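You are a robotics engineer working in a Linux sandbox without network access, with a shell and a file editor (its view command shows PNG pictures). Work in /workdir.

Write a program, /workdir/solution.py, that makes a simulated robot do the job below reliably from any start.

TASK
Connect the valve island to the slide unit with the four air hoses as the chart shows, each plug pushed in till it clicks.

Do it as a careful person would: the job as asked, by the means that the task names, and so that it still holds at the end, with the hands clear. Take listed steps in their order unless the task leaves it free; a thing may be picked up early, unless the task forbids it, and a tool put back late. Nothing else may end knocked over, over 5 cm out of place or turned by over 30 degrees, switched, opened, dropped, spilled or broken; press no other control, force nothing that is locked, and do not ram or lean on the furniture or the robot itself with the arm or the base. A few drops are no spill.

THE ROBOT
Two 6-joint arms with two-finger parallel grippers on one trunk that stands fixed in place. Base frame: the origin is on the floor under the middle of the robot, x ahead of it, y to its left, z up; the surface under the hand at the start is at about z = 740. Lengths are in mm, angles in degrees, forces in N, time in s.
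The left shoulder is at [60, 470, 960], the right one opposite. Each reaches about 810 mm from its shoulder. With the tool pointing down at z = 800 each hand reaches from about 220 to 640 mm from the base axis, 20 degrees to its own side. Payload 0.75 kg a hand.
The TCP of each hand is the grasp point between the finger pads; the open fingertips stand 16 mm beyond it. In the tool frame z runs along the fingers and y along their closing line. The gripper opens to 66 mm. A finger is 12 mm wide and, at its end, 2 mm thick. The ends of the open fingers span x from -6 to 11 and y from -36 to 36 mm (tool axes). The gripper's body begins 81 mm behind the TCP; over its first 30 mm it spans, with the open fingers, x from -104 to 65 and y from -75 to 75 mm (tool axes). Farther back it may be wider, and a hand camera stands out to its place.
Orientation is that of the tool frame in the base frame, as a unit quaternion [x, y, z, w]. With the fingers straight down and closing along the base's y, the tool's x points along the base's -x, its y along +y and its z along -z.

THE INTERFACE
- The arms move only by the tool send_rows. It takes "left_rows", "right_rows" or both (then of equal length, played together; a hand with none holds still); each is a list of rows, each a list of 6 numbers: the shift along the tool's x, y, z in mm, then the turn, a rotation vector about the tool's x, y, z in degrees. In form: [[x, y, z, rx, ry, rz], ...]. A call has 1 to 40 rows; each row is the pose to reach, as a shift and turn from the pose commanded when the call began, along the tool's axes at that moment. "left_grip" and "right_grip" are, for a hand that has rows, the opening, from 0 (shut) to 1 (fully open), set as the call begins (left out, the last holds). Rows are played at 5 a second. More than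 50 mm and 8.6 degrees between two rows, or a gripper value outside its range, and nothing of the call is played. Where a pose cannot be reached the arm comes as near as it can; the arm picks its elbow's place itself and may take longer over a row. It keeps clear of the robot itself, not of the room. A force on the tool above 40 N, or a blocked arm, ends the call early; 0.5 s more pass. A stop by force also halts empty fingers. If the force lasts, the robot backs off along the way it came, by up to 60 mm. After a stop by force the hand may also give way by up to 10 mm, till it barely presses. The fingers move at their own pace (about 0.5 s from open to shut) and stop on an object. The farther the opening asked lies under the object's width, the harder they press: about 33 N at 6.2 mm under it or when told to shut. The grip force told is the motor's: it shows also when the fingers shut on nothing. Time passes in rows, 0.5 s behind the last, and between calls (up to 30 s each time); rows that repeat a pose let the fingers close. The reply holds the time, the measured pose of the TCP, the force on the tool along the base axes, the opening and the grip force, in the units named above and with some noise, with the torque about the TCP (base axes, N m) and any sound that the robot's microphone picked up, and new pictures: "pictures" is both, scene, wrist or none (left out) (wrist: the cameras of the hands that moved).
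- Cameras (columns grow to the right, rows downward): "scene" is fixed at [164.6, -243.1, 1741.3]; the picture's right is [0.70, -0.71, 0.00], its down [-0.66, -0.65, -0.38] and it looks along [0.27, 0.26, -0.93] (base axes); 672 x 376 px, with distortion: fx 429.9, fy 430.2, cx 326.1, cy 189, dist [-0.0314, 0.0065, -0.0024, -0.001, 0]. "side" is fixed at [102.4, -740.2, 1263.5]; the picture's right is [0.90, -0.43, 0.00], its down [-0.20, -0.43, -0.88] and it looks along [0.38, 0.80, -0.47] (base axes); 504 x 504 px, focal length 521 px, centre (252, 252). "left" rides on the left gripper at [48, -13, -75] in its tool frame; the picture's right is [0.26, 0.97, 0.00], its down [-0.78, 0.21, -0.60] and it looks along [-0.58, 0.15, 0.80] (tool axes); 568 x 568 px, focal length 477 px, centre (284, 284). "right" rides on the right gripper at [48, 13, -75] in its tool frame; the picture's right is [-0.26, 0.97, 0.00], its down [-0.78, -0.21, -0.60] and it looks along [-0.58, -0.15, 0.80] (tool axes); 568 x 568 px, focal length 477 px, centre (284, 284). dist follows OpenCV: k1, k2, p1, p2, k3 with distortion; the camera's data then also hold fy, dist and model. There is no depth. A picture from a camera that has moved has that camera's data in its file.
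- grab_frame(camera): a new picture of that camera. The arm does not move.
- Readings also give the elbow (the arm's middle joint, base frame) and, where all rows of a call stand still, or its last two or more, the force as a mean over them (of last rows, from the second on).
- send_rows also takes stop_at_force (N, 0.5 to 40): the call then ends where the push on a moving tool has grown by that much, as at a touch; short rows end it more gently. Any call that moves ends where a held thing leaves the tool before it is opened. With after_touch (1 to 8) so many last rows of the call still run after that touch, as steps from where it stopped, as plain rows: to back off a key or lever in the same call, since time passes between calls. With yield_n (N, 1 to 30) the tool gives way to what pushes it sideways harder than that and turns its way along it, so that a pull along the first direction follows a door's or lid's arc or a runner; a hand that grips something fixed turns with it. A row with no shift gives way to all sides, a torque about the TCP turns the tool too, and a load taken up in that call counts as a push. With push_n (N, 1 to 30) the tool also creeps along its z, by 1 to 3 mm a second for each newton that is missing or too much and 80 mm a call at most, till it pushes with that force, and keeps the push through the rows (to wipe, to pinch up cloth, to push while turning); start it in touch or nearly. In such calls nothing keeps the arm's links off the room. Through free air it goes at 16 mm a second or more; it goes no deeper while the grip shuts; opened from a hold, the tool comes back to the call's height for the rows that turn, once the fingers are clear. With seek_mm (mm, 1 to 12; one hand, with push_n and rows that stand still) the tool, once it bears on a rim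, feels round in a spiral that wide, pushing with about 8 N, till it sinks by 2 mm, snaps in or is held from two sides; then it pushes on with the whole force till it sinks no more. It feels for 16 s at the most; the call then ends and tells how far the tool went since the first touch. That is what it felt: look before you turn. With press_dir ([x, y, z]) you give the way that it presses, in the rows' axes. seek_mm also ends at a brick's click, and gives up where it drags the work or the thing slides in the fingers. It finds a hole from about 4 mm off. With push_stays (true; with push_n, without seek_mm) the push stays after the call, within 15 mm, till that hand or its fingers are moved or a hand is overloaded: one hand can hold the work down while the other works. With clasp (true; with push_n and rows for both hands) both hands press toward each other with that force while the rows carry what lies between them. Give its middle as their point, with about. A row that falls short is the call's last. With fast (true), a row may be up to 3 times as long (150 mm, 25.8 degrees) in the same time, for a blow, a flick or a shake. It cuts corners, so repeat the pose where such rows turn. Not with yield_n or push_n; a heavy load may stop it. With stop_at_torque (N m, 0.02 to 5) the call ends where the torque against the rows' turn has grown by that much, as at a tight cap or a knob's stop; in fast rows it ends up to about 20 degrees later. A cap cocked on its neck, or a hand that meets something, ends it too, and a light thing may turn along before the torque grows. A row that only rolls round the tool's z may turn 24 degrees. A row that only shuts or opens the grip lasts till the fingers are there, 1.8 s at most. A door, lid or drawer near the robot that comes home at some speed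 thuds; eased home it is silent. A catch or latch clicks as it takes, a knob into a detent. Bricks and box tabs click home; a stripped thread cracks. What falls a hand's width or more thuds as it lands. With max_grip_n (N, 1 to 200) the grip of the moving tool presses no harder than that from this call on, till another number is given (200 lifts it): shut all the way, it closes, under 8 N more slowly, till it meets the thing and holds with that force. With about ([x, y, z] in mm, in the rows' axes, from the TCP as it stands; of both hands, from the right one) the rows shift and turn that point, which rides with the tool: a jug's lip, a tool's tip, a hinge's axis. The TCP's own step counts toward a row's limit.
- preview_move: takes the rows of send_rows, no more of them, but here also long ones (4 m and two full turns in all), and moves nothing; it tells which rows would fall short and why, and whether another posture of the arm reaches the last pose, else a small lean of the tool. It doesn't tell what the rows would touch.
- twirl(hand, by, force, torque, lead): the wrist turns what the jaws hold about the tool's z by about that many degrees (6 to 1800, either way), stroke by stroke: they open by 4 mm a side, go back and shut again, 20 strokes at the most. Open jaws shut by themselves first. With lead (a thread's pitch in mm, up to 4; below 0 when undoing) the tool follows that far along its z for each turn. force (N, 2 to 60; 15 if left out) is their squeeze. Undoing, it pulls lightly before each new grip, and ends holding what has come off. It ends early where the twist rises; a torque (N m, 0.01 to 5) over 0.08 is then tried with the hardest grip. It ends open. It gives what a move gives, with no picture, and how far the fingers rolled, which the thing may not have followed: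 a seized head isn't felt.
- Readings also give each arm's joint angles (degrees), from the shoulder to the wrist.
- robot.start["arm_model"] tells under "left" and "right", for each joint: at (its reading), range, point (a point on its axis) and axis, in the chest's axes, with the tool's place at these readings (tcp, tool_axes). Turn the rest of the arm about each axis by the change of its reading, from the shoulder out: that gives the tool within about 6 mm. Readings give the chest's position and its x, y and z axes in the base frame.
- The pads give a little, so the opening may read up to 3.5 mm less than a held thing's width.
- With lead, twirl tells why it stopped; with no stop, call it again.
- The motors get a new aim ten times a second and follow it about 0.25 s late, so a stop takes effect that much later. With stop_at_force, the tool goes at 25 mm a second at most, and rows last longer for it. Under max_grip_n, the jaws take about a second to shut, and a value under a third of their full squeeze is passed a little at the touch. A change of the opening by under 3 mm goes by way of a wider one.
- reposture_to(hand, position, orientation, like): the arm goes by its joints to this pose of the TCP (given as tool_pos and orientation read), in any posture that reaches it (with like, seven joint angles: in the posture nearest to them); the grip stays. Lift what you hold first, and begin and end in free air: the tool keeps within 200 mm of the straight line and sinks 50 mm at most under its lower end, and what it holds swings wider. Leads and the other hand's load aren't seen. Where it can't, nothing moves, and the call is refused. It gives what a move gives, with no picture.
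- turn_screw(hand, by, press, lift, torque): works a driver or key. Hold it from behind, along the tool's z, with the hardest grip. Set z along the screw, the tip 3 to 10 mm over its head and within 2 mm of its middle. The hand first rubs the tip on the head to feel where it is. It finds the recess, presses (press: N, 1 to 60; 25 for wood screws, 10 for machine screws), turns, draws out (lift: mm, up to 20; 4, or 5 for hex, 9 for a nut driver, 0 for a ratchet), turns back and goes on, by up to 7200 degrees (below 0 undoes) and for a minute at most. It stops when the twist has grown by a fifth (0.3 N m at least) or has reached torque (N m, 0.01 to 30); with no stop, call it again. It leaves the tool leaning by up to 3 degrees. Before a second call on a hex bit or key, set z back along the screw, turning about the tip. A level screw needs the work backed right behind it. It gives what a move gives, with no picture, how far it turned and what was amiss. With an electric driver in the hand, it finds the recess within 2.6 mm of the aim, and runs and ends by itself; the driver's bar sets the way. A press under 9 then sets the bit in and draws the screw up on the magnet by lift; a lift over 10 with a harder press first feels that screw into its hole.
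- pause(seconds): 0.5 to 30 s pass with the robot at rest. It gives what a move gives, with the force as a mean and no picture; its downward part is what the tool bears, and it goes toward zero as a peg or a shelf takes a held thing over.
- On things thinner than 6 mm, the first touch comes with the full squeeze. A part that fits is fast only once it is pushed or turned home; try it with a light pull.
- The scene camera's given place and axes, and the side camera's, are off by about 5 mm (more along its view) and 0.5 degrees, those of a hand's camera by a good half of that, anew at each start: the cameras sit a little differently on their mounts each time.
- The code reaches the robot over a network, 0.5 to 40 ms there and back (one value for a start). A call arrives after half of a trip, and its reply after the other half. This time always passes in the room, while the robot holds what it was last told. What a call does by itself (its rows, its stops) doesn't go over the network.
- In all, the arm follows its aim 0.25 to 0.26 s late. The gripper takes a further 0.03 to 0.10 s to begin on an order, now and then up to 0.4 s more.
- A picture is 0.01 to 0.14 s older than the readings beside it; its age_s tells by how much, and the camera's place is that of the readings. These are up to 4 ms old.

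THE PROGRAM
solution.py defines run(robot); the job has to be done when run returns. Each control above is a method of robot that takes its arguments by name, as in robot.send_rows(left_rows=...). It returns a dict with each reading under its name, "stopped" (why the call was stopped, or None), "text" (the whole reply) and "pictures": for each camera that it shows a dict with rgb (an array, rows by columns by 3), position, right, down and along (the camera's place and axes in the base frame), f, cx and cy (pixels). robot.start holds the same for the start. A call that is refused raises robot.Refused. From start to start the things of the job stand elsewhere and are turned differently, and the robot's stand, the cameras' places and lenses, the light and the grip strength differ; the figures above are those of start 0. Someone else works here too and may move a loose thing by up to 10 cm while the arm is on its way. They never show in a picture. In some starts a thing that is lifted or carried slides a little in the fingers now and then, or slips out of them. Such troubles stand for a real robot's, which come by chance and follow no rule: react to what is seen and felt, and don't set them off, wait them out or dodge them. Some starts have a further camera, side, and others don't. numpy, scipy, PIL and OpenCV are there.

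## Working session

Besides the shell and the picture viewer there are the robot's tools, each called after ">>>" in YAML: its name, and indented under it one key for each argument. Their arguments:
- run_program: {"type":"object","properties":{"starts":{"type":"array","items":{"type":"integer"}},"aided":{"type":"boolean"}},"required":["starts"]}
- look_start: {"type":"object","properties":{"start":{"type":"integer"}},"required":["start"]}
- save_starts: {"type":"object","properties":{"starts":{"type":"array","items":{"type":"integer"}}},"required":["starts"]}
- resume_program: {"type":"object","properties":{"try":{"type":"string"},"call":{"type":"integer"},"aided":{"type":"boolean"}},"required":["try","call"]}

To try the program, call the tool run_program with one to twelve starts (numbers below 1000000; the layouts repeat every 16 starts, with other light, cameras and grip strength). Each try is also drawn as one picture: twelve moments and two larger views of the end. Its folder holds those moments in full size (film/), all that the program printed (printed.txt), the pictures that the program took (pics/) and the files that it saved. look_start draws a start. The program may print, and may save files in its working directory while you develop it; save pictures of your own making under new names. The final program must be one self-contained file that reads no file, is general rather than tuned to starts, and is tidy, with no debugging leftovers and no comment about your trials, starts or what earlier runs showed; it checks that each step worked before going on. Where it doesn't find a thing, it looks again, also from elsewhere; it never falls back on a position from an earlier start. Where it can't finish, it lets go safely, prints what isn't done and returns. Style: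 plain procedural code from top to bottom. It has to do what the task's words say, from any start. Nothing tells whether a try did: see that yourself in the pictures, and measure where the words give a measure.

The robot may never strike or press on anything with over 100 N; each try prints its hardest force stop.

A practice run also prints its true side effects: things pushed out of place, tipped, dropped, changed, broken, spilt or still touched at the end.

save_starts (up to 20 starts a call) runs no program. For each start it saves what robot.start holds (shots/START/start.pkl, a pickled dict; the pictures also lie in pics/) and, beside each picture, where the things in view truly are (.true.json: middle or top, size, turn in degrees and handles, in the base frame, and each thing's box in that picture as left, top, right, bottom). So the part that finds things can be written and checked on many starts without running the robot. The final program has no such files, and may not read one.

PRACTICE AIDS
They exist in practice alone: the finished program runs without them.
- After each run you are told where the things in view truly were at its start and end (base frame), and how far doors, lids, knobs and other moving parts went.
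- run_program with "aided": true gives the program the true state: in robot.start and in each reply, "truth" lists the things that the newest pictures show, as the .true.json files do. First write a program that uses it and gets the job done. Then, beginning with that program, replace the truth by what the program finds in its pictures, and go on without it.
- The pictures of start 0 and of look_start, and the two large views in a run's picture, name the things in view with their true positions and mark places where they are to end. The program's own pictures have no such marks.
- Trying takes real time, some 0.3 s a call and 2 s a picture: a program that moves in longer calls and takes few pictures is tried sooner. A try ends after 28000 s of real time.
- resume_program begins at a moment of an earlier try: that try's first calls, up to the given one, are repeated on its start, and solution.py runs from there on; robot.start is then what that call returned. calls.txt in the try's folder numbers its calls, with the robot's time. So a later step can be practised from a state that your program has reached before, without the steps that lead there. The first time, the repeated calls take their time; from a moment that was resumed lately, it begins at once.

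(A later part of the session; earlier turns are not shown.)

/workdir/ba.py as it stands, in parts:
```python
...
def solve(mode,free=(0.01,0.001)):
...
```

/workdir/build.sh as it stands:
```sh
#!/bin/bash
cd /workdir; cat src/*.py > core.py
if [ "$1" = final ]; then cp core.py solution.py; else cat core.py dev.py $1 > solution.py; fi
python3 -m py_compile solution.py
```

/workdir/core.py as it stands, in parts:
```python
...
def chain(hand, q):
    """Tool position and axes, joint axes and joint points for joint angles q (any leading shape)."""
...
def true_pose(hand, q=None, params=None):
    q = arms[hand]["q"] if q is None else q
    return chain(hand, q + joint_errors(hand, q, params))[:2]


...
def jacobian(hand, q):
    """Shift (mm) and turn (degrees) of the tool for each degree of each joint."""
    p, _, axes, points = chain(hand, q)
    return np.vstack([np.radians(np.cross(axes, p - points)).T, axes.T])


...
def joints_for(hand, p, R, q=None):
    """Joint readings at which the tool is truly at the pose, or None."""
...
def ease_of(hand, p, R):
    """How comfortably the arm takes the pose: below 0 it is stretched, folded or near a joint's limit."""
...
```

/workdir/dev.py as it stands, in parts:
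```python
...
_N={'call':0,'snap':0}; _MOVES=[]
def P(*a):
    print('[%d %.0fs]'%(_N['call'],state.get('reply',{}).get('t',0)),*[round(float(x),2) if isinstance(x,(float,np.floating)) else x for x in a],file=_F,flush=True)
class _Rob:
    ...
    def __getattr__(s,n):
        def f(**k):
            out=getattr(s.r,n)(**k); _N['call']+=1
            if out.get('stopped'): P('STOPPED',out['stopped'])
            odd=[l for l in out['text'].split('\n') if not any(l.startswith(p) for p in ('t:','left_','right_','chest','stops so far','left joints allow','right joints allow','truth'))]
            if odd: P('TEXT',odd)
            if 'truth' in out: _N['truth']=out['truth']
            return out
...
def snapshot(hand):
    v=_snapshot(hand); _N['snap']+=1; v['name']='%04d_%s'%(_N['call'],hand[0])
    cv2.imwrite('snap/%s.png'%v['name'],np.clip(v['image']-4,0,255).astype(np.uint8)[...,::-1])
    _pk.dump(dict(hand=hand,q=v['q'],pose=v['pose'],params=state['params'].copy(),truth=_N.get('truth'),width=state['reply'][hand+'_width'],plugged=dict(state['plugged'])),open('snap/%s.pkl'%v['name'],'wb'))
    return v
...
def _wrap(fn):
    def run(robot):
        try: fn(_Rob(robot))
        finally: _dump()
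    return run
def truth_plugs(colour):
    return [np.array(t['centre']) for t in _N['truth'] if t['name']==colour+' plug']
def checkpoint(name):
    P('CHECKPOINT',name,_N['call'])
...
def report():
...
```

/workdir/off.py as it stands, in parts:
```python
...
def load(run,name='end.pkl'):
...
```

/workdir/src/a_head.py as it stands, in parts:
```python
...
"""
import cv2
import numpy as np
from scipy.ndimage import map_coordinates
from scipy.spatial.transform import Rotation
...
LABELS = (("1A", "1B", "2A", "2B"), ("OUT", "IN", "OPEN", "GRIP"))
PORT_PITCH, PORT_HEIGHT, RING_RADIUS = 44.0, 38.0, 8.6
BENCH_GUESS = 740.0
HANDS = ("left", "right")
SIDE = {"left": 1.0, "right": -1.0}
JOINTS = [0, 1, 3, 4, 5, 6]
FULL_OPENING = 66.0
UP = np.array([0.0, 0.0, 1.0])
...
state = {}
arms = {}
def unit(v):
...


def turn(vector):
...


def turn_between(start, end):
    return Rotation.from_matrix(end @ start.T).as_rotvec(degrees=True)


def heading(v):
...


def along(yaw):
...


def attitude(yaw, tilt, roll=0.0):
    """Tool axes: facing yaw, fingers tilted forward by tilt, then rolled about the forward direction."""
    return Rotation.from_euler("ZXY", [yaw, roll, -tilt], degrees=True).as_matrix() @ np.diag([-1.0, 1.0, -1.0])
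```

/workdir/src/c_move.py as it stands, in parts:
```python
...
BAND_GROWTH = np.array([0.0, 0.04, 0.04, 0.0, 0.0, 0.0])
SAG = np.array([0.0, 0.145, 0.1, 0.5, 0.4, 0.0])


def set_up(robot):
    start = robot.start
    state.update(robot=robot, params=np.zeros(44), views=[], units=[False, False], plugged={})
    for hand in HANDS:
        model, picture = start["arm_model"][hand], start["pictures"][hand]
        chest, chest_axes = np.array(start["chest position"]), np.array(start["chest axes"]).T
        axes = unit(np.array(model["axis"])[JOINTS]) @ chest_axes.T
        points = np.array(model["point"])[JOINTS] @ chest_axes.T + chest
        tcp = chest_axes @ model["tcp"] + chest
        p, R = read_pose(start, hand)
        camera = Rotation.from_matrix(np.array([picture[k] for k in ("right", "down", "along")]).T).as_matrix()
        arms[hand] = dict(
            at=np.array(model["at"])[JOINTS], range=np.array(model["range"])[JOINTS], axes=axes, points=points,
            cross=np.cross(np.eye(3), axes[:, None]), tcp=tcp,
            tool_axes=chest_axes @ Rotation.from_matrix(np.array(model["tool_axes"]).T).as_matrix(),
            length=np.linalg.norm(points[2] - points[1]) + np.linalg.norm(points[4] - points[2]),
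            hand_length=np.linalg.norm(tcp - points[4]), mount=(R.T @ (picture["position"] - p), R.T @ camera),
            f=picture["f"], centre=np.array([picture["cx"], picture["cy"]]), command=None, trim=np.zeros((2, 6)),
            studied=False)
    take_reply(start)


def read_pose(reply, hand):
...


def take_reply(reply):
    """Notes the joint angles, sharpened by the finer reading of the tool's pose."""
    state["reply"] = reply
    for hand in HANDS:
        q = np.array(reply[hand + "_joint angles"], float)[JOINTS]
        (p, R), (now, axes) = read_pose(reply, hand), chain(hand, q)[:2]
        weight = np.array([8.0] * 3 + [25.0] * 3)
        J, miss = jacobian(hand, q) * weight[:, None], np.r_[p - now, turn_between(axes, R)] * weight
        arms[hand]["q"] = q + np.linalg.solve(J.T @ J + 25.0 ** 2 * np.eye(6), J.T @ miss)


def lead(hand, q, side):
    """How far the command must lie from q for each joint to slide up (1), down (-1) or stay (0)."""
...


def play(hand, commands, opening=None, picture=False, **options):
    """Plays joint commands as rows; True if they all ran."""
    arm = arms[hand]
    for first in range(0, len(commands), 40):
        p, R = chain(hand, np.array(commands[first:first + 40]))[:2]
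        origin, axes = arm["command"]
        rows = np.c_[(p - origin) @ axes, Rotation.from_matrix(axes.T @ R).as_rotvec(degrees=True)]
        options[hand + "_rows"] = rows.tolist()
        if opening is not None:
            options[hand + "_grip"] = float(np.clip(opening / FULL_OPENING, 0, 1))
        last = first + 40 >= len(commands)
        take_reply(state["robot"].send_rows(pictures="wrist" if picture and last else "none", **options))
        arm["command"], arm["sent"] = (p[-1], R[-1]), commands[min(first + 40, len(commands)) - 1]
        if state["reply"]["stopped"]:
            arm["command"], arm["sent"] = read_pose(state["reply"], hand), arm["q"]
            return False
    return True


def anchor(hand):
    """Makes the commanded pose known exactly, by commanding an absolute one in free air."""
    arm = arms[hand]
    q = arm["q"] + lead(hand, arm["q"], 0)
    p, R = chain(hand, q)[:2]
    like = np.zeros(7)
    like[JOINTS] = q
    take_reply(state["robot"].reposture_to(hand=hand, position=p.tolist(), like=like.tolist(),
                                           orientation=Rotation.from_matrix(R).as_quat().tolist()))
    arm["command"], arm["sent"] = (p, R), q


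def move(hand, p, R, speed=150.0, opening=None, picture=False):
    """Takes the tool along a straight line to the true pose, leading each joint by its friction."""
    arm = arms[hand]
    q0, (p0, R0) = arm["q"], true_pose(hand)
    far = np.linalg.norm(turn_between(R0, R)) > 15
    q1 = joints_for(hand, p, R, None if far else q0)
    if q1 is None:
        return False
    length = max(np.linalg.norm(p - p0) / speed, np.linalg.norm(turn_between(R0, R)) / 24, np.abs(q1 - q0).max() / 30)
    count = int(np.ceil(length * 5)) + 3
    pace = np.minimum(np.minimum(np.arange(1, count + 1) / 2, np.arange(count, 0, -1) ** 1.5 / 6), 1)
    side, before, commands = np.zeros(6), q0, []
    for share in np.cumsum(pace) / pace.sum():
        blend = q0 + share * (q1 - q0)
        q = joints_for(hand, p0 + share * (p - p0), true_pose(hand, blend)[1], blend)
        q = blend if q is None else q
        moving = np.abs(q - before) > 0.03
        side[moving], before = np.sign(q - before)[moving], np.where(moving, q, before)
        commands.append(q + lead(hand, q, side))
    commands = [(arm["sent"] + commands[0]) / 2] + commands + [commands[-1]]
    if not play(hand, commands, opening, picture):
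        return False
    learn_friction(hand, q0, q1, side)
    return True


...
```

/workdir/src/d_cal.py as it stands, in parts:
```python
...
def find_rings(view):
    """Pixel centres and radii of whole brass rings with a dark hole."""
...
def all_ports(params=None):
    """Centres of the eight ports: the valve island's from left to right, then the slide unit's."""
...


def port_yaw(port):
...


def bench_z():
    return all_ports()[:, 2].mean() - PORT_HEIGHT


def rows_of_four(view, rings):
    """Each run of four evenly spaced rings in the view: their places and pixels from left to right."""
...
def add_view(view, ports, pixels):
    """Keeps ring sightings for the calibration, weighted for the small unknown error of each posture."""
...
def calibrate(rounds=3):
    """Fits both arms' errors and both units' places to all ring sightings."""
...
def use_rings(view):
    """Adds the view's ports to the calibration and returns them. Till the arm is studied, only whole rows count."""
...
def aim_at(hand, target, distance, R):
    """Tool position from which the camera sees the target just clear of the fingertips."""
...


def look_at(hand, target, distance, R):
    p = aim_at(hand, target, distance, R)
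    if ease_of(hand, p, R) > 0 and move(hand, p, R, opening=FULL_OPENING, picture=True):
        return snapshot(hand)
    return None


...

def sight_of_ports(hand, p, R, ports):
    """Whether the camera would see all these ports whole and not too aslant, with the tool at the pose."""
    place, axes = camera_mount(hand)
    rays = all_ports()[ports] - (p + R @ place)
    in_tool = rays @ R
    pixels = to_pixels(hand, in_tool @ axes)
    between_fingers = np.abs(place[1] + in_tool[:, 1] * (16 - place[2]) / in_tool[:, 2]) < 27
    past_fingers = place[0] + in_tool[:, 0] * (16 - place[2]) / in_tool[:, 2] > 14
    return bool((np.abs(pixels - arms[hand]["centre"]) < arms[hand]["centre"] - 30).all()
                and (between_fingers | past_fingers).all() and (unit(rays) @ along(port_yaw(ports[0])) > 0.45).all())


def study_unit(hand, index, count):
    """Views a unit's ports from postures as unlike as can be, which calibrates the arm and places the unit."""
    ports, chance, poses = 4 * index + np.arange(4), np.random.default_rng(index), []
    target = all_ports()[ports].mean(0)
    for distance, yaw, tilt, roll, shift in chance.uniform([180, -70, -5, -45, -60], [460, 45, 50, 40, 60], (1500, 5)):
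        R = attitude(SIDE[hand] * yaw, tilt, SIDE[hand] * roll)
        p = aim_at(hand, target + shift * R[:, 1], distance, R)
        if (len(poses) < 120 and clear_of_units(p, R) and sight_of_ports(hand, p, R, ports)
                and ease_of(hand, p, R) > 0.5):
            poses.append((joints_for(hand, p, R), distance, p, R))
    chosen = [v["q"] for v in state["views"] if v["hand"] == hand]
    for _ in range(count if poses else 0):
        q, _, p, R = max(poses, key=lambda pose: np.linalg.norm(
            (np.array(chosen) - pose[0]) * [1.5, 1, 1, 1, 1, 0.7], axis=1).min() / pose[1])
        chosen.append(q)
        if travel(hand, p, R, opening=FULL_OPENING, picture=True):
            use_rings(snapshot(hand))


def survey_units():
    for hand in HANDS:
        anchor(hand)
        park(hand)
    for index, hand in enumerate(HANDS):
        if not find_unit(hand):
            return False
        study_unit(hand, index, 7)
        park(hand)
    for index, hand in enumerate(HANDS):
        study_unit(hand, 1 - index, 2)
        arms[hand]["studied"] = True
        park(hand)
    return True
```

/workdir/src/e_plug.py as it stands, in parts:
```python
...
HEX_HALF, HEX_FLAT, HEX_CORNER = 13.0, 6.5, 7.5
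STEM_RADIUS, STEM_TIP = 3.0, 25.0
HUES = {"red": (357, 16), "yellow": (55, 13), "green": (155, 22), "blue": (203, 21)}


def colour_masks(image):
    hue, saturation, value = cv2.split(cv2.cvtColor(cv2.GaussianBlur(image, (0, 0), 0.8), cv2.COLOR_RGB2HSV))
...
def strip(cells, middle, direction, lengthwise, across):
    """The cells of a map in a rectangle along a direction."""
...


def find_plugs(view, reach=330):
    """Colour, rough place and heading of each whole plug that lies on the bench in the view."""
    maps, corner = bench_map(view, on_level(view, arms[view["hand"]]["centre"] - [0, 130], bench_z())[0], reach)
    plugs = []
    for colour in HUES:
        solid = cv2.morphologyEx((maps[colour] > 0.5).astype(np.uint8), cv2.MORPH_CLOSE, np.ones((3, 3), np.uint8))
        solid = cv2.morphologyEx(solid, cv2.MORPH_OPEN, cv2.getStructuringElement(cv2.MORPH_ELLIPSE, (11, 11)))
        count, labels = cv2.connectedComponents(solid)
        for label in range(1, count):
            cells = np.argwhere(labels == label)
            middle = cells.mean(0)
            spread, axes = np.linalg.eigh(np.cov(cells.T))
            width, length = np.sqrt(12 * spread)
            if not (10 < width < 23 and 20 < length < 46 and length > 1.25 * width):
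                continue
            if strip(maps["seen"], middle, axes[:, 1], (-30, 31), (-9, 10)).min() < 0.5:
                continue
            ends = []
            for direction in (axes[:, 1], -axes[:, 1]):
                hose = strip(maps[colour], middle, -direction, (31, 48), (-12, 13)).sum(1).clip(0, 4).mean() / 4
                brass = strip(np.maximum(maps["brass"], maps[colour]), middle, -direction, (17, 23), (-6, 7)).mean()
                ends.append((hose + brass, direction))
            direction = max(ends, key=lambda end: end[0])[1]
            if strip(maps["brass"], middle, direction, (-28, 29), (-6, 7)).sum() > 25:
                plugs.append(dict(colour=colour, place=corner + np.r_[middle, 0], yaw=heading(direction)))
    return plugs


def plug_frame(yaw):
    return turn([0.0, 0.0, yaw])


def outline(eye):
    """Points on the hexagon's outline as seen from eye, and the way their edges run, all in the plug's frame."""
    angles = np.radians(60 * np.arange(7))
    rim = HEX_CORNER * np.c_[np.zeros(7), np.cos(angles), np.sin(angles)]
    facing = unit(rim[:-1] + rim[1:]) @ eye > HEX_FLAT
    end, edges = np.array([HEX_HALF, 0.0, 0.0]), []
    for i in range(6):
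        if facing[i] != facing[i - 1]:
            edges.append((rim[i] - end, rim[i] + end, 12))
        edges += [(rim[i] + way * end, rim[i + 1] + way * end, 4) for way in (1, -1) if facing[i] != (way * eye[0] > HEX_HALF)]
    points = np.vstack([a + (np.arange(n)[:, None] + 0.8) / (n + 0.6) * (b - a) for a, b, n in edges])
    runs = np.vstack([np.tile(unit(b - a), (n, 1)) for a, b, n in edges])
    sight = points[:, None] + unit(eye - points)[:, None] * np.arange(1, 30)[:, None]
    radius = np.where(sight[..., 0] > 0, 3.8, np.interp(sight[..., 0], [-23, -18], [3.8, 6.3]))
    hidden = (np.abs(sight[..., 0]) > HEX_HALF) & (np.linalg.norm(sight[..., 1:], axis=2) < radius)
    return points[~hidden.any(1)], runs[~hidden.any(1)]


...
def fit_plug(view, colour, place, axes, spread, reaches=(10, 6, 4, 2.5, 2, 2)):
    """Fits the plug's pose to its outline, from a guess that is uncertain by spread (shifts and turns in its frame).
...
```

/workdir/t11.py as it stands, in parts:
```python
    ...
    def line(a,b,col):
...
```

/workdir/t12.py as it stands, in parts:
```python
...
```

View /workdir/runs/013_start0/film.png

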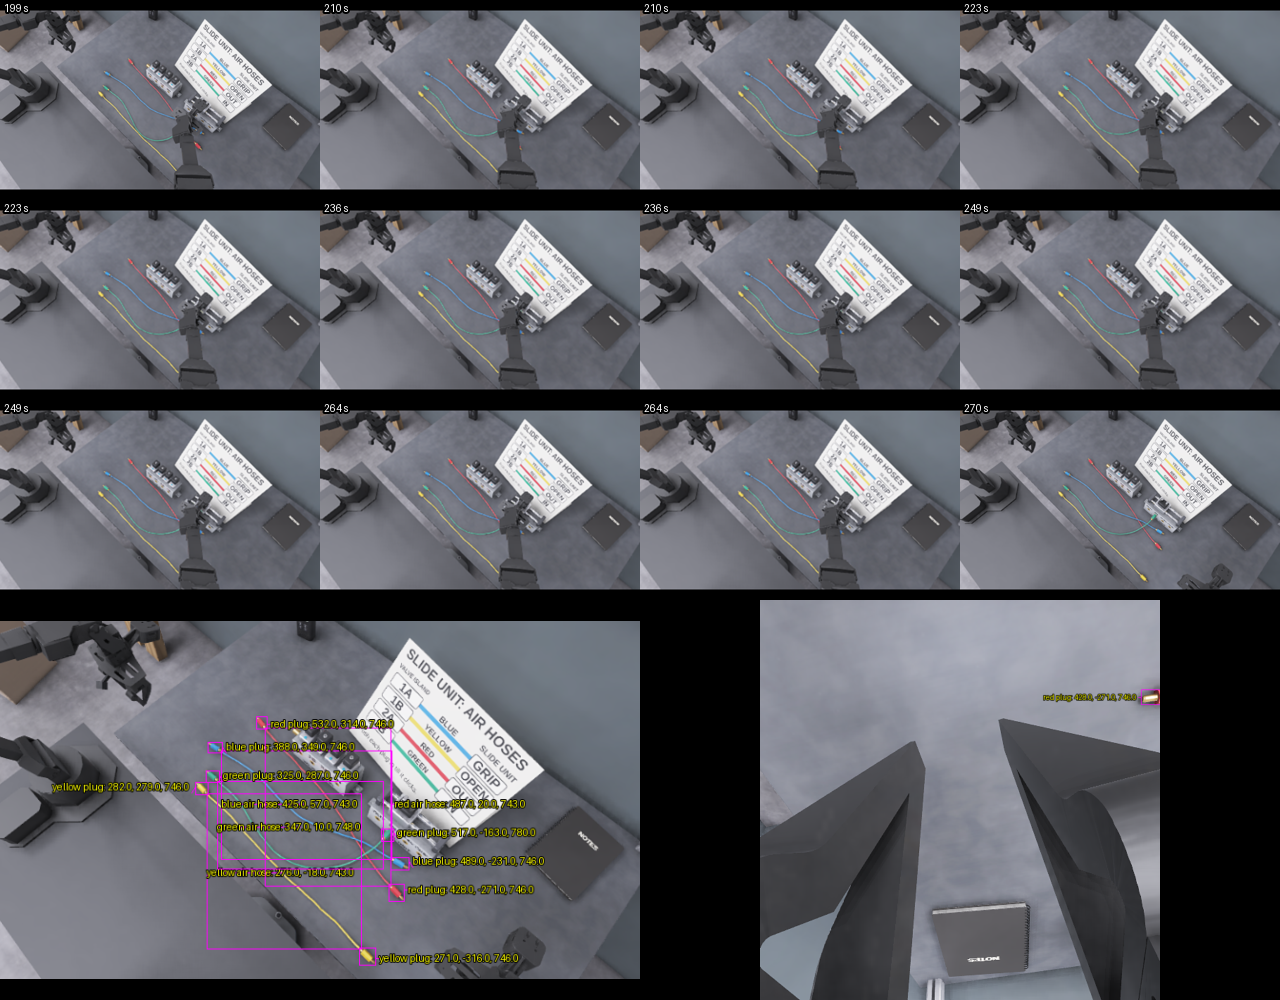

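```bash
cd /workdir && python3 - <<'E'
s=open('src/a_head.py').read()
s=s.replace("import cv2\n","from functools import lru_cache\n\nimport cv2\n").replace("from scipy.ndimage import map_coordinates","from scipy.ndimage import gaussian_filter, map_coordinates")
s=s.replace("PORT_PITCH, PORT_HEIGHT, RING_RADIUS = 44.0, 38.0, 8.6","PORT_PITCH, PORT_HEIGHT, RING_RADIUS = 44.0, 39.0, 8.6")
s=s.replace('''def attitude(''','''def facing(yaw):
    return turn([0.0, 0.0, yaw])


def attitude(''')
open('src/a_head.py','w').write(s)

s=open('src/c_move.py').read()
a=s.index('def move(hand'); 
s=s[:a]+'''def path_to(hand, q0, p, R, speed):
    """Joint angles, row by row, that take the tool from q0 along a straight line to the pose; None if out of reach."""
    p0, R0 = true_pose(hand, q0)
    swing = np.linalg.norm(turn_between(R0, R))
    q1 = joints_for(hand, p, R, None if swing > 15 or np.linalg.norm(p - p0) > 80 else q0)
    if q1 is None:
        return None
    count = int(np.ceil(5 * max(np.linalg.norm(p - p0) / speed, swing / 28, np.abs(q1 - q0).max() / 34))) + 3
    pace = np.minimum(np.minimum(np.arange(1, count + 1) / 2, np.arange(count, 0, -1) ** 1.5 / 6), 1)
    path = []
    for share in np.cumsum(pace) / pace.sum():
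        blend = q0 + share * (q1 - q0)
        now, J = true_pose(hand, blend)[0], jacobian(hand, blend)
        bulge = np.r_[p0 + share * (p - p0) - now, 0, 0, 0]
        path.append(blend + np.linalg.solve(J.T @ J + 0.3 * np.diag([1, 1, 1, 0.1, 0.1, 0.1]), J.T @ bulge))
    return np.array(path)


def move(hand, p, R, speed=150.0, opening=None, picture=False, push=None):
    """Takes the tool along a straight line to the true pose, leading each joint by its friction.

    With push (N, base axes) the joints are also wound up by as much as that force bends them.
    """
    arm = arms[hand]
    path = path_to(hand, arm["q"], p, R, speed)
    if path is None:
        return False
    wind = np.zeros(6) if push is None else COMPLIANCE * (np.degrees(jacobian(hand, path[-1])[:3]).T @ push) / 1000
    wind[0] = np.clip(wind[0], -MOST_WIND, MOST_WIND)
    side, start, before, commands = np.zeros(6), arm["q"], arm["q"], []
    for q, share in zip(path, np.linspace(0, 1, len(path) + 1)[1:]):
        moving = np.abs(q - before) > 0.03
        side[moving], before = np.sign(q - before)[moving], np.where(moving, q, before)
        commands.append(q + lead(hand, q, side) + arm["wind"] + share * (wind - arm["wind"]))
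    free = push is None and not arm["wind"].any()
    arm["wind"] = wind
    if not play(hand, [(arm["sent"] + commands[0]) / 2] + commands + [commands[-1]], opening, picture):
        return False
    if free:
        learn_friction(hand, start, path[-1], side)
    return np.linalg.norm(true_pose(hand)[0] - p) < 12


def learn_friction(hand, start, goal, side):
    """Shifts the band edge that each joint slid on by part of what the joint fell short."""
    arm = arms[hand]
    for j in np.flatnonzero(side):
        edge, short = int(side[j] > 0), np.clip(goal[j] - arm["q"][j], -0.3, 0.3)
        arm["trim"][edge, j] = np.clip(arm["trim"][edge, j] + 0.3 * short, -0.5, 0.5)


def grip(hand, opening, picture=False):
    return play(hand, [arms[hand]["sent"]] * 5, opening, picture)


def width_of(hand):
    return state["reply"][hand + "_width"]


# ---------------------------------------------------------------- keeping clear

# Boxes round each unit, from the middle of its row of ports: (behind the face, to the left, up) twice.
UNIT_BOXES = (
    ((0, -98, -40, 60, 98, 36), (8, -84, 0, 52, 84, 90), (20, 98, -40, 40, 124, 10), (125, -300, -40, 400, 300, 300)),
    ((0, -100, -40, 60, 100, 38), (8, -100, 0, 52, 100, 78), (18, -55, 0, 42, 55, 114), (125, -300, -40, 400, 300, 300)))
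PLUGGED_BOX = (-45, -7.5, -7.5, 0, 7.5, 7.5)
STAND_BOX = (-400, -700, 0, 177, 700, 835)


@lru_cache(maxsize=None)
def hand_points(opening):
    """Points that fill the gripper, in the tool frame. Each part runs between two rectangles (x, x, y, y, z)."""
    parts = [((-32, 25, -79, 79, -66), (-32, 25, -79, 79, -95)), ((-105, -60, -26, 26, -79), (-105, -40, -26, 26, -135)),
             ((35, 66, -26, 26, -62), (35, 66, -26, 26, -88)), ((-40, 40, -40, 40, -95), (-40, 40, -40, 40, -220))]
    for way in (1, -1):
        inner = way * opening / 2
        root = (-29, 30, inner, inner + way * 27)
        parts += [((-3, 8, inner, inner + way * 2, FINGER_END), root + (-32,)), (root + (-32,), root + (-66,))]
    points = []
    for near, far in np.array(parts):
        counts = (np.abs([far[1] - far[0], far[3] - far[2], far[4] - near[4]]) / 15).astype(int) + 2
        for x0, x1, y0, y1, z in np.linspace(near, far, counts[2]):
            points += [(x, y, z) for x in np.linspace(x0, x1, counts[0]) for y in np.linspace(y0, y1, counts[1])]
    return np.array(points)


def clearance(p, R, opening, but=None):
    """Least distance of the gripper from the robot's stand, the units and the plugs in them, but for one port's."""
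    points, gap = p + hand_points(round(opening)) @ R.T, np.inf
    things = [(np.zeros(3), 0.0, [STAND_BOX])]
    things += [(u[:3], u[3], UNIT_BOXES[i]) for i, u in enumerate(state["params"][36:].reshape(2, 4)) if state["units"][i]]
    things += [(all_ports()[port], port_yaw(port), [PLUGGED_BOX]) for port in state["plugged"] if port != but]
    for origin, yaw, boxes in things:
        local, boxes = ((points - origin) @ facing(yaw))[:, None], np.array(boxes)
        outside = np.maximum(boxes[:, :3] - local, local - boxes[:, 3:])
        gap = min(gap, (np.linalg.norm(np.maximum(outside, 0), axis=2) + np.minimum(outside.max(2), 0)).min())
    return gap


def height_of(p, R, opening):
    """How far the gripper's lowest point is above the bench."""
    return p[2] + (hand_points(round(opening)) @ R[2]).min() - bench_z()


def travel(hand, p, R, speed=180.0, opening=None, picture=False):
    """A longer move: straight where that is clear, else by way of poses farther up and back."""
    wide = max(width_of(hand), opening or 0)
    ends = [true_pose(hand), (p, R)]
    ways = []
    for place, axes in ends:
        back = unit((arms[hand]["points"][1] - place) * [1, 0.5, 0])
        ways.append((place + 45 * back + max(30, bench_z() + 180 - place[2]) * UP, axes))
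    room = min([15.0] + [clearance(*end, wide) - 2 for end in ends])
    low = min([50.0] + [height_of(*end, wide) - 4 for end in ends])
    for route in ([], ways[:1], ways[1:], ways, [ways[0], rest_pose(hand), ways[1]]):
        path = [arms[hand]["q"]]
        for pose in route + ends[1:]:
            leg = path_to(hand, path[-1], *pose, speed)
            if leg is None:
                break
            path += list(leg)
        else:
            if all(clearance(*pose, wide) > room and height_of(*pose, wide) > low for pose in zip(*true_pose(hand, np.array(path)))):
                return all(move(hand, *pose, speed) for pose in route) and move(hand, p, R, speed, opening, picture)
    return False


def rest_pose(hand):
    return np.array([300.0, SIDE[hand] * 470, 980.0]), attitude(0, 0)


def park(hand):
    if np.linalg.norm(true_pose(hand)[0] - rest_pose(hand)[0]) > 20:
        travel(hand, *rest_pose(hand), speed=220)


def other(hand):
    return HANDS[1 - HANDS.index(hand)]
'''
s=s.replace('''SAG = np.array([0.0, 0.145, 0.1, 0.5, 0.4, 0.0])
''','''SAG = np.array([0.0, 0.145, 0.1, 0.5, 0.4, 0.0])
# How far each joint bends (degrees for each N m), and the most that the soft waist is wound up.
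COMPLIANCE = np.array([0.85, 0.2, 0.2, 0.6, 0.4, 0.0])
MOST_WIND = 4.2
''')
s=s.replace("studied=False)","wind=np.zeros(6), studied=False)").replace("plugged={})","plugged={}, plugs=[], heard=[])")
s=s.replace('''    state["reply"] = reply
''','''    state["reply"] = reply
    state["heard"] += [line for line in reply["text"].splitlines() if line.startswith("heard")]
''')
s=s.replace('''arm["command"], arm["sent"] = read_pose(state["reply"], hand), arm["q"]''','''arm.update(command=read_pose(state["reply"], hand), sent=arm["q"], wind=np.zeros(6))''')
s=s.replace('''    arm["command"], arm["sent"] = (p, R), q
''','''    arm.update(command=(p, R), sent=q, wind=np.zeros(6))
''')
open('src/c_move.py','w').write(s)
s=open('src/a_head.py').read()
s=s.replace("FULL_OPENING = 66.0","FULL_OPENING, FINGER_END = 66.0, 15.7")
open('src/a_head.py','w').write(s)

s=open('src/d_cal.py').read()
s=s.replace('''    return all_ports()[:, 2].mean() - PORT_HEIGHT''','''    return state["params"][38] - PORT_HEIGHT if state["units"][0] else BENCH_GUESS''')
a=s.index('def look_at'); b=s.index('def sight_of_ports')
s=s[:a]+'''def fit_to_look(hand, p, R):
    return height_of(p, R, FULL_OPENING) > 55 and clearance(p, R, FULL_OPENING) > 25 and ease_of(hand, p, R) > 0.3


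def look_at(hand, target, distance, attitudes):
    """A view of the target in the first of the attitudes (yaw, tilt, roll) that the arm can take, or None."""
    for yaw, tilt, roll in attitudes:
        R = attitude(yaw, tilt, roll)
        p = aim_at(hand, target, distance, R)
        if fit_to_look(hand, p, R):
            park(other(hand))
            if travel(hand, p, R, opening=FULL_OPENING, picture=True):
                return snapshot(hand)
    return None


def find_unit(hand):
    """Looks along the back of the bench for the unit on this hand's side."""
    index = HANDS.index(hand)
    middle = all_ports()[:4].mean(0)[1] - 135 if index else -115
    for yaw, tilt in ((-20, 22), (-40, 30), (0, 30)):
        for x, y in ((520, 130), (520, 30), (520, 230), (520, -60), (600, 100), (440, 100), (520, 330)):
            target = np.array([x, middle + SIDE[hand] * y, BENCH_GUESS + PORT_HEIGHT])
            view = look_at(hand, target, 380, [(SIDE[hand] * yaw, tilt, 0)])
            rows = rows_of_four(view, find_rings(view)) if view else []
            rows = [row for row in rows if index == 0 or row[0][:, 1].mean() < middle]
            if rows:
                places, pixels = max(rows, key=lambda row: SIDE[hand] * row[0][0, 1])
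                state["params"][36 + 4 * index:40 + 4 * index] = np.r_[places.mean(0), heading(places[0] - places[3]) - 90]
                state["units"][index] = True
                add_view(view, 4 * index + np.arange(4), pixels)
                calibrate()
                return True
    return False


'''+s[b:]
a=s.index('def study_unit')
s=s[:a]+'''def study_unit(hand, index, count):
    """Views a unit's ports from postures as unlike as can be, which calibrates the arm and places the unit."""
    ports, chance, poses = 4 * index + np.arange(4), np.random.default_rng(index), []
    target = all_ports()[ports].mean(0)
    for distance, yaw, tilt, roll, shift in chance.uniform([190, -65, -5, -40, -50], [480, 40, 50, 35, 50], (2000, 5)):
        R = attitude(SIDE[hand] * yaw, tilt, SIDE[hand] * roll)
        p = aim_at(hand, target + shift * R[:, 1], distance, R)
        if len(poses) < 80 and p[0] < target[0] - 70 and sight_of_ports(hand, p, R, ports) and fit_to_look(hand, p, R):
            q = joints_for(hand, p, R)
            if abs(q[3]) < 65 and abs(q[5]) < 130:
                poses.append((q, distance, p, R))
    tried, good = [view["q"] for view in state["views"] if view["hand"] == hand], 0
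    park(other(hand))
    for _ in range(2 * count + 2 if poses else 0):
        q, _, p, R = max(poses, key=lambda pose: np.linalg.norm(
            (np.array(tried) - pose[0]) * [1.5, 1, 1, 1, 1, 0.7], axis=1).min() / pose[1])
        tried.append(q)
        if travel(hand, p, R, opening=FULL_OPENING, picture=True) and use_rings(snapshot(hand)):
            good += 1
        if good == count:
            break
    return good


def survey_units():
    """Finds both units and calibrates both arms on their ports."""
    for hand in HANDS:
        anchor(hand)
    park("right")
    if not (find_unit("left") and study_unit("left", 0, 7) >= 3 and find_unit("right") and study_unit("right", 1, 7) >= 3):
        return False
    study_unit("right", 0, 2)
    study_unit("left", 1, 2)
    for hand in HANDS:
        arms[hand]["studied"] = True
    return True
'''
open('src/d_cal.py','w').write(s)

s=open('src/e_plug.py').read()
s=s.replace('''def plug_frame(yaw):
    return turn([0.0, 0.0, yaw])


''','').replace("facing = unit","shown = unit").replace("facing[i]","shown[i]").replace("facing[i - 1]","shown[i - 1]")
a=s.index('            ends = []'); b=s.index('def outline')
s=s[:a]+'''            ends = []
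            for direction in (axes[:, 1], -axes[:, 1]):
                hose = strip(maps[colour], middle, -direction, (31, 48), (-12, 13)).sum(1).clip(0, 4).mean() / 4
                brass = strip(np.maximum(maps["brass"], maps[colour]), middle, -direction, (17, 23), (-6, 7)).mean()
                ends.append((hose + brass, direction))
            direction, place = max(ends, key=lambda end: end[0])[1], corner + np.r_[middle, 0]
            if strip(maps["brass"], middle, direction, (-28, 29), (-6, 7)).sum() > 25 and not behind_port(view, place):
                place, axes, quality = fit_plug(view, colour, place, facing(heading(direction)), ON_BENCH)
                if quality > 0.5:
                    plugs.append(dict(colour=colour, place=place, axes=axes, quality=quality))
    return plugs


def behind_port(view, place):
    """Whether a plug in a port stands on the line of sight to this place."""
    sight = unit(place - view["pose"][0])
    return any(np.linalg.norm(np.cross(all_ports()[port] - HEX_HALF * along(port_yaw(port)) - place, sight)) < 11
               for port in state["plugged"])


'''+s[b:]
s=s.replace('''"blue": (203, 21)}
''','''"blue": (203, 21)}
# How uncertain the pose of a lying plug is beforehand: shifts along and turns about its axes.
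ON_BENCH = (5.0, 5.0, 0.7, 4.0, 2.0, 12.0)
''')
open('src/e_plug.py','w').write(s)
E
cat > src/f_scan.py <<'E'


# ---------------------------------------------------------------- finding the loose plugs

def note_plugs(view):
    """Keeps the plugs that a view shows, in place of the nearest earlier sightings, and returns them."""
    found = find_plugs(view)
    for plug in found:
        same = [p for p in state["plugs"] if p["colour"] == plug["colour"] and not any(p is new for new in found)]
        nearest = min(same, key=lambda p: np.linalg.norm(p["place"] - plug["place"]), default=None)
        if nearest and np.linalg.norm(nearest["place"] - plug["place"]) < 200:
            forget(nearest)
        state["plugs"].append(plug)
    return found


def forget(plug):
    state["plugs"] = [p for p in state["plugs"] if p is not plug]


def loose(colour):
    return [plug for plug in state["plugs"] if plug["colour"] == colour]


def look_down(target, distance, yaw=0.0):
    """A view from above by whichever arm can take it, the nearer one first."""
    for hand in sorted(HANDS, key=lambda hand: -SIDE[hand] * target[1]):
        attitudes = [(yaw - SIDE[hand] * swing, tilt, -SIDE[hand] * roll)
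                     for tilt, swing, roll in ((-15, 0, 0), (-5, 0, 0), (-5, 20, 10), (5, 30, 10), (15, 45, 10))]
        view = look_at(hand, target, distance, attitudes)
        if view:
            return view
    return None


def scan_bench():
    middle = all_ports().mean(0)
    for y in middle[1] + np.array([400, 280, 160, 0, -140, -260, -380]):
        view = look_down(np.array([middle[0] - 170, y, bench_z()]), 400)
        if view:
            note_plugs(view)
E
sed -i 's/plug_frame(/facing(/g' t12.py
cat > exp8.py <<'E'
def _exp(robot):
    set_up(robot)
    P(survey_units()); report(); checkpoint('survey')
    scan_bench()
    for p in state['plugs']:
        t=min(truth_plugs(p['colour']) or [np.zeros(3)],key=lambda t:np.linalg.norm(t-p['place']))
        P(p['colour'],p['place'],heading(p['axes'][:,0]),p['quality'],'err',p['place']+1.5*p['axes'][:,0]-t)
    checkpoint('plugs')
run=_wrap(_exp)
E
python3 - <<'E'
s=open('/workdir/dev.py').read()
s=s.replace("if 'truth' in out: _N['truth']=out['truth']","if out.get('truth'): _N['truth']=out['truth']")
open('/workdir/dev.py','w').write(s)
E
./build.sh exp8.py; cat > t15.py <<'E'
from off import *
import time
load('008_start0'); state['plugged']={}
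print(len(hand_points(66)))
t=time.time(); print(clearance(np.array([450,100,800.]),attitude(0,20),21),time.time()-t)
rng=np.random.default_rng(0); worst=0
for k in range(200):
    h='left'; P=[]
    while len(P)<2:
        p=rng.uniform([230,-100,770],[550,500,1050]); R=attitude(rng.uniform(-90,90),rng.uniform(-20,45),rng.uniform(-35,35))
        if ease_of(h,p,R)>0.2: P.append((p,R))
    q0=joints_for(h,*P[0]); path=path_to(h,q0,*P[1],180); pp,RR=true_pose(h,path)
    d=unit(P[1][0]-P[0][0]); dev=np.linalg.norm(np.cross(pp-P[0][0],d),axis=1).max()
    st=np.linalg.norm(np.diff(pp,axis=0),axis=1).max(); ro=max(np.linalg.norm(turn_between(a,b)) for a,b in zip(RR,RR[1:]))
    if dev>25 or st>46 or ro>8: print(k,len(path),dev,st,ro,q0,path[-1])
    worst=max(worst,np.linalg.norm(pp[-1]-P[1][0]))
print(worst)
E
python3 t15.py
```

```text
1150
44.374615751912685 0.0029990673065185547
0.002023642267541703
```

```bash
cd /workdir && python3 - <<'E'
s=open('src/c_move.py').read()
s=s.replace('''    arm = arms[hand]
    for first in range(0, len(commands), 40):''','''    arm, marks = arms[hand], np.array([arms[hand]["sent"]] + commands)
    p, R = chain(hand, marks)[:2]
    size = np.maximum(np.linalg.norm(np.diff(p, axis=0), axis=1) / 47,
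                      np.linalg.norm(turn_between(R[:-1], R[1:]), axis=1) / 8)
    commands = [q for a, b, n in zip(marks, marks[1:], size) for q in np.linspace(a, b, int(n) + 2)[1:]]
    for first in range(0, len(commands), 40):''')
open('src/c_move.py','w').write(s)
s=open('src/a_head.py').read()
s=s.replace("end @ start.T).as_rotvec","end @ np.swapaxes(start, -1, -2)).as_rotvec")
open('src/a_head.py','w').write(s)
E
./build.sh exp8.py
```

```text
(no output)
```

>>> run_program:
  starts: [32,33,34,35,36,37,38,39]
  aided: true

```text
start 32: the program ran to its end; ended at 121 s after 33 calls; force stops 0; side effects: none; picture: runs/014_start32/film.png
truly, at the start (base frame, mm): blue air hose middle [426.0, 57.0, 743.0]; blue plug middle [389.0, 349.0, 746.0], turned -172.0 degrees; blue plug middle [489.0, -231.0, 746.0], turned -153.0 degrees; yellow air hose middle [276.0, -18.0, 743.0]; yellow plug middle [282.0, 279.0, 746.0], turned 175.0 degrees; yellow plug middle [271.0, -316.0, 746.0], turned 175.0 degrees; red air hose middle [487.0, 20.0, 743.0]; red plug middle [533.0, 314.0, 746.0], turned 166.0 degrees; red plug middle [428.0, -271.0, 746.0], turned 171.0 degrees; green air hose middle [327.0, -20.0, 743.0]; green plug middle [326.0, 277.0, 746.0], turned 176.0 degrees; green plug middle [328.0, -317.0, 746.0], turned 177.0 degrees
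truly, at the end (base frame, mm): blue air hose middle [426.0, 57.0, 743.0]; blue plug middle [389.0, 349.0, 746.0], turned -172.0 degrees; blue plug middle [489.0, -231.0, 746.0], turned -153.0 degrees; yellow air hose middle [276.0, -18.0, 743.0]; yellow plug middle [282.0, 279.0, 746.0], turned 175.0 degrees; yellow plug middle [271.0, -316.0, 746.0], turned 175.0 degrees; red air hose middle [487.0, 20.0, 743.0]; red plug middle [533.0, 314.0, 746.0], turned 166.0 degrees; red plug middle [428.0, -271.0, 746.0], turned 171.0 degrees; green air hose middle [327.0, -20.0, 743.0]; green plug middle [326.0, 277.0, 746.0], turned 176.0 degrees; green plug middle [328.0, -317.0, 746.0], turned 177.0 degrees

start 33: the program ran to its end; ended at 130 s after 33 calls; force stops 0; side effects: none; picture: runs/014_start33/film.png
truly, at the start (base frame, mm): blue air hose middle [425.0, 15.0, 743.0]; blue plug middle [399.0, 308.0, 746.0], turned 180.0 degrees; blue plug middle [478.0, -275.0, 746.0], turned -172.0 degrees; yellow air hose middle [281.0, -116.0, 743.0]; yellow plug middle [269.0, 181.0, 746.0], turned 178.0 degrees; yellow plug middle [294.0, -413.0, 746.0], turned 179.0 degrees; red air hose middle [362.0, -7.0, 743.0]; red plug middle [316.0, 287.0, 746.0], turned -172.0 degrees; red plug middle [407.0, -301.0, 746.0], turned -149.0 degrees; green air hose middle [408.0, -161.0, 743.0]; green plug middle [457.0, 132.0, 746.0], turned 174.0 degrees; green plug middle [358.0, -454.0, 746.0], turned 170.0 degrees
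truly, at the end (base frame, mm): blue air hose middle [425.0, 15.0, 743.0]; blue plug middle [399.0, 308.0, 746.0], turned 180.0 degrees; blue plug middle [478.0, -275.0, 746.0], turned -172.0 degrees; yellow air hose middle [281.0, -116.0, 743.0]; yellow plug middle [269.0, 181.0, 746.0], turned 178.0 degrees; yellow plug middle [294.0, -413.0, 746.0], turned 179.0 degrees; red air hose middle [362.0, -7.0, 743.0]; red plug middle [316.0, 287.0, 746.0], turned -172.0 degrees; red plug middle [407.0, -301.0, 746.0], turned -149.0 degrees; green air hose middle [408.0, -161.0, 743.0]; green plug middle [457.0, 132.0, 746.0], turned 174.0 degrees; green plug middle [358.0, -454.0, 746.0], turned 170.0 degrees

start 34: the program ran to its end; ended at 136 s after 34 calls; force stops 0; side effects: none; picture: runs/014_start34/film.png
truly, at the start (base frame, mm): blue air hose middle [429.0, -75.0, 743.0]; blue plug middle [486.0, 217.0, 746.0], turned 159.0 degrees; blue plug middle [373.0, -367.0, 746.0], turned 160.0 degrees; yellow air hose middle [290.0, -91.0, 743.0]; yellow plug middle [317.0, 206.0, 746.0], turned 171.0 degrees; yellow plug middle [264.0, -387.0, 746.0], turned 171.0 degrees; red air hose middle [419.0, -218.0, 743.0]; red plug middle [501.0, 66.0, 746.0], turned 149.0 degrees; red plug middle [372.0, -511.0, 746.0], turned 168.0 degrees; green air hose middle [347.0, -216.0, 743.0]; green plug middle [387.0, 79.0, 746.0], turned 168.0 degrees; green plug middle [308.0, -511.0, 746.0], turned 169.0 degrees
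truly, at the end (base frame, mm): blue air hose middle [429.0, -75.0, 743.0]; blue plug middle [486.0, 217.0, 746.0], turned 159.0 degrees; blue plug middle [373.0, -367.0, 746.0], turned 160.0 degrees; yellow air hose middle [290.0, -91.0, 743.0]; yellow plug middle [317.0, 206.0, 746.0], turned 171.0 degrees; yellow plug middle [264.0, -387.0, 746.0], turned 171.0 degrees; red air hose middle [419.0, -218.0, 743.0]; red plug middle [501.0, 66.0, 746.0], turned 149.0 degrees; red plug middle [372.0, -511.0, 746.0], turned 168.0 degrees; green air hose middle [347.0, -216.0, 743.0]; green plug middle [387.0, 79.0, 746.0], turned 168.0 degrees; green plug middle [308.0, -511.0, 746.0], turned 169.0 degrees

start 35: the program ran to its end; ended at 126 s after 33 calls; force stops 0; side effects: none; picture: runs/014_start35/film.png
truly, at the start (base frame, mm): blue air hose middle [454.0, -71.0, 744.0]; blue plug middle [434.0, 225.0, 746.0], turned -176.0 degrees; blue plug middle [460.0, -367.0, 747.0], turned -91.0 degrees; yellow air hose middle [318.0, -180.0, 743.0]; yellow plug middle [277.0, 115.0, 746.0], turned -176.0 degrees; yellow plug middle [361.0, -474.0, 746.0], turned -176.0 degrees; red air hose middle [452.0, -188.0, 743.0]; red plug middle [432.0, 107.0, 746.0], turned -130.0 degrees; red plug middle [476.0, -483.0, 746.0], turned -179.0 degrees; green air hose middle [335.0, -48.0, 743.0]; green plug middle [279.0, 244.0, 746.0], turned -173.0 degrees; green plug middle [392.0, -340.0, 746.0], turned -173.0 degrees
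truly, at the end (base frame, mm): blue air hose middle [454.0, -71.0, 744.0]; blue plug middle [434.0, 225.0, 746.0], turned -176.0 degrees; blue plug middle [460.0, -367.0, 747.0], turned -91.0 degrees; yellow air hose middle [318.0, -180.0, 743.0]; yellow plug middle [277.0, 115.0, 746.0], turned -176.0 degrees; yellow plug middle [361.0, -474.0, 746.0], turned -176.0 degrees; red air hose middle [452.0, -188.0, 743.0]; red plug middle [432.0, 107.0, 746.0], turned -130.0 degrees; red plug middle [476.0, -483.0, 746.0], turned -179.0 degrees; green air hose middle [335.0, -48.0, 743.0]; green plug middle [279.0, 244.0, 746.0], turned -173.0 degrees; green plug middle [392.0, -340.0, 746.0], turned -173.0 degrees

start 36: the program ran to its end; ended at 135 s after 35 calls; force stops 0; side effects: none; picture: runs/014_start36/film.png
truly, at the start (base frame, mm): blue air hose middle [516.0, -81.0, 743.0]; blue plug middle [483.0, 215.0, 746.0], turned -171.0 degrees; blue plug middle [549.0, -376.0, 746.0], turned -176.0 degrees; yellow air hose middle [337.0, -27.0, 743.0]; yellow plug middle [320.0, 270.0, 746.0], turned 179.0 degrees; yellow plug middle [354.0, -324.0, 746.0], turned 180.0 degrees; red air hose middle [543.0, -182.0, 743.0]; red plug middle [509.0, 113.0, 747.0], turned -82.0 degrees; red plug middle [582.0, -476.0, 746.0], turned -178.0 degrees; green air hose middle [488.0, -44.0, 743.0]; green plug middle [546.0, 245.0, 746.0], turned 170.0 degrees; green plug middle [452.0, -336.0, 746.0], turned 172.0 degrees
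truly, at the end (base frame, mm): blue air hose middle [516.0, -81.0, 743.0]; blue plug middle [483.0, 215.0, 746.0], turned -171.0 degrees; blue plug middle [549.0, -376.0, 746.0], turned -176.0 degrees; yellow air hose middle [337.0, -27.0, 743.0]; yellow plug middle [320.0, 270.0, 746.0], turned 179.0 degrees; yellow plug middle [354.0, -324.0, 746.0], turned 180.0 degrees; red air hose middle [543.0, -182.0, 743.0]; red plug middle [509.0, 113.0, 747.0], turned -82.0 degrees; red plug middle [582.0, -476.0, 746.0], turned -178.0 degrees; green air hose middle [488.0, -44.0, 743.0]; green plug middle [546.0, 245.0, 746.0], turned 170.0 degrees; green plug middle [452.0, -336.0, 746.0], turned 172.0 degrees

start 37: the program ran to its end; ended at 127 s after 33 calls; force stops 0; side effects: none; picture: runs/014_start37/film.png
truly, at the start (base frame, mm): blue air hose middle [417.0, -69.0, 744.0]; blue plug middle [459.0, 223.0, 746.0], turned 175.0 degrees; blue plug middle [378.0, -361.0, 747.0], turned -105.0 degrees; yellow air hose middle [310.0, -30.0, 743.0]; yellow plug middle [344.0, 266.0, 746.0], turned 169.0 degrees; yellow plug middle [276.0, -325.0, 746.0], turned 170.0 degrees; red air hose middle [410.0, -151.0, 743.0]; red plug middle [438.0, 140.0, 747.0], turned -86.0 degrees; red plug middle [375.0, -443.0, 746.0], turned 169.0 degrees; green air hose middle [350.0, -136.0, 743.0]; green plug middle [390.0, 159.0, 746.0], turned 168.0 degrees; green plug middle [310.0, -431.0, 746.0], turned 169.0 degrees
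truly, at the end (base frame, mm): blue air hose middle [417.0, -69.0, 744.0]; blue plug middle [459.0, 223.0, 746.0], turned 175.0 degrees; blue plug middle [378.0, -361.0, 747.0], turned -105.0 degrees; yellow air hose middle [310.0, -30.0, 743.0]; yellow plug middle [344.0, 266.0, 746.0], turned 169.0 degrees; yellow plug middle [276.0, -325.0, 746.0], turned 170.0 degrees; red air hose middle [410.0, -151.0, 743.0]; red plug middle [438.0, 140.0, 747.0], turned -86.0 degrees; red plug middle [375.0, -443.0, 746.0], turned 169.0 degrees; green air hose middle [350.0, -136.0, 743.0]; green plug middle [390.0, 159.0, 746.0], turned 168.0 degrees; green plug middle [310.0, -431.0, 746.0], turned 169.0 degrees

start 38: the program ran to its end; ended at 127 s after 33 calls; force stops 0; side effects: none; picture: runs/014_start38/film.png
truly, at the start (base frame, mm): blue air hose middle [403.0, -103.0, 743.0]; blue plug middle [405.0, 194.0, 746.0], turned 174.0 degrees; blue plug middle [402.0, -400.0, 746.0], turned 173.0 degrees; yellow air hose middle [354.0, -255.0, 744.0]; yellow plug middle [273.0, 30.0, 747.0], turned -66.0 degrees; yellow plug middle [415.0, -545.0, 746.0], turned 177.0 degrees; red air hose middle [380.0, -217.0, 743.0]; red plug middle [389.0, 79.0, 746.0], turned 171.0 degrees; red plug middle [360.0, -510.0, 746.0], turned -168.0 degrees; green air hose middle [299.0, -39.0, 743.0]; green plug middle [338.0, 255.0, 746.0], turned 173.0 degrees; green plug middle [261.0, -334.0, 746.0], turned 169.0 degrees; hose chart middle [697.0, -136.0, 873.0], turned -91.0 degrees
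truly, at the end (base frame, mm): blue air hose middle [403.0, -103.0, 743.0]; blue plug middle [405.0, 194.0, 746.0], turned 174.0 degrees; blue plug middle [402.0, -400.0, 746.0], turned 173.0 degrees; yellow air hose middle [354.0, -255.0, 744.0]; yellow plug middle [273.0, 30.0, 747.0], turned -66.0 degrees; yellow plug middle [415.0, -545.0, 746.0], turned 177.0 degrees; red air hose middle [380.0, -217.0, 743.0]; red plug middle [389.0, 79.0, 746.0], turned 171.0 degrees; red plug middle [360.0, -510.0, 746.0], turned -168.0 degrees; green air hose middle [299.0, -39.0, 743.0]; green plug middle [338.0, 255.0, 746.0], turned 173.0 degrees; green plug middle [261.0, -334.0, 746.0], turned 169.0 degrees

start 39: the program ran to its end; ended at 129 s after 33 calls; force stops 0; side effects: none; picture: runs/014_start39/film.png
truly, at the start (base frame, mm): blue air hose middle [373.0, -28.0, 743.0]; blue plug middle [393.0, 268.0, 746.0], turned 177.0 degrees; blue plug middle [352.0, -325.0, 746.0], turned 173.0 degrees; yellow air hose middle [323.0, -95.0, 743.0]; yellow plug middle [325.0, 202.0, 746.0], turned 175.0 degrees; yellow plug middle [321.0, -393.0, 746.0], turned 176.0 degrees; red air hose middle [534.0, -206.0, 743.0]; red plug middle [471.0, 85.0, 746.0], turned -178.0 degrees; red plug middle [602.0, -496.0, 746.0], turned -174.0 degrees; green air hose middle [382.0, -156.0, 743.0]; green plug middle [351.0, 137.0, 747.0], turned -73.0 degrees; green plug middle [386.0, -453.0, 746.0], turned 165.0 degrees
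truly, at the end (base frame, mm): blue air hose middle [373.0, -28.0, 743.0]; blue plug middle [393.0, 268.0, 746.0], turned 177.0 degrees; blue plug middle [352.0, -325.0, 746.0], turned 173.0 degrees; yellow air hose middle [323.0, -95.0, 743.0]; yellow plug middle [325.0, 202.0, 746.0], turned 175.0 degrees; yellow plug middle [321.0, -393.0, 746.0], turned 176.0 degrees; red air hose middle [534.0, -206.0, 743.0]; red plug middle [471.0, 85.0, 746.0], turned -178.0 degrees; red plug middle [602.0, -496.0, 746.0], turned -174.0 degrees; green air hose middle [382.0, -156.0, 743.0]; green plug middle [351.0, 137.0, 747.0], turned -73.0 degrees; green plug middle [386.0, -453.0, 746.0], turned 165.0 degrees
```

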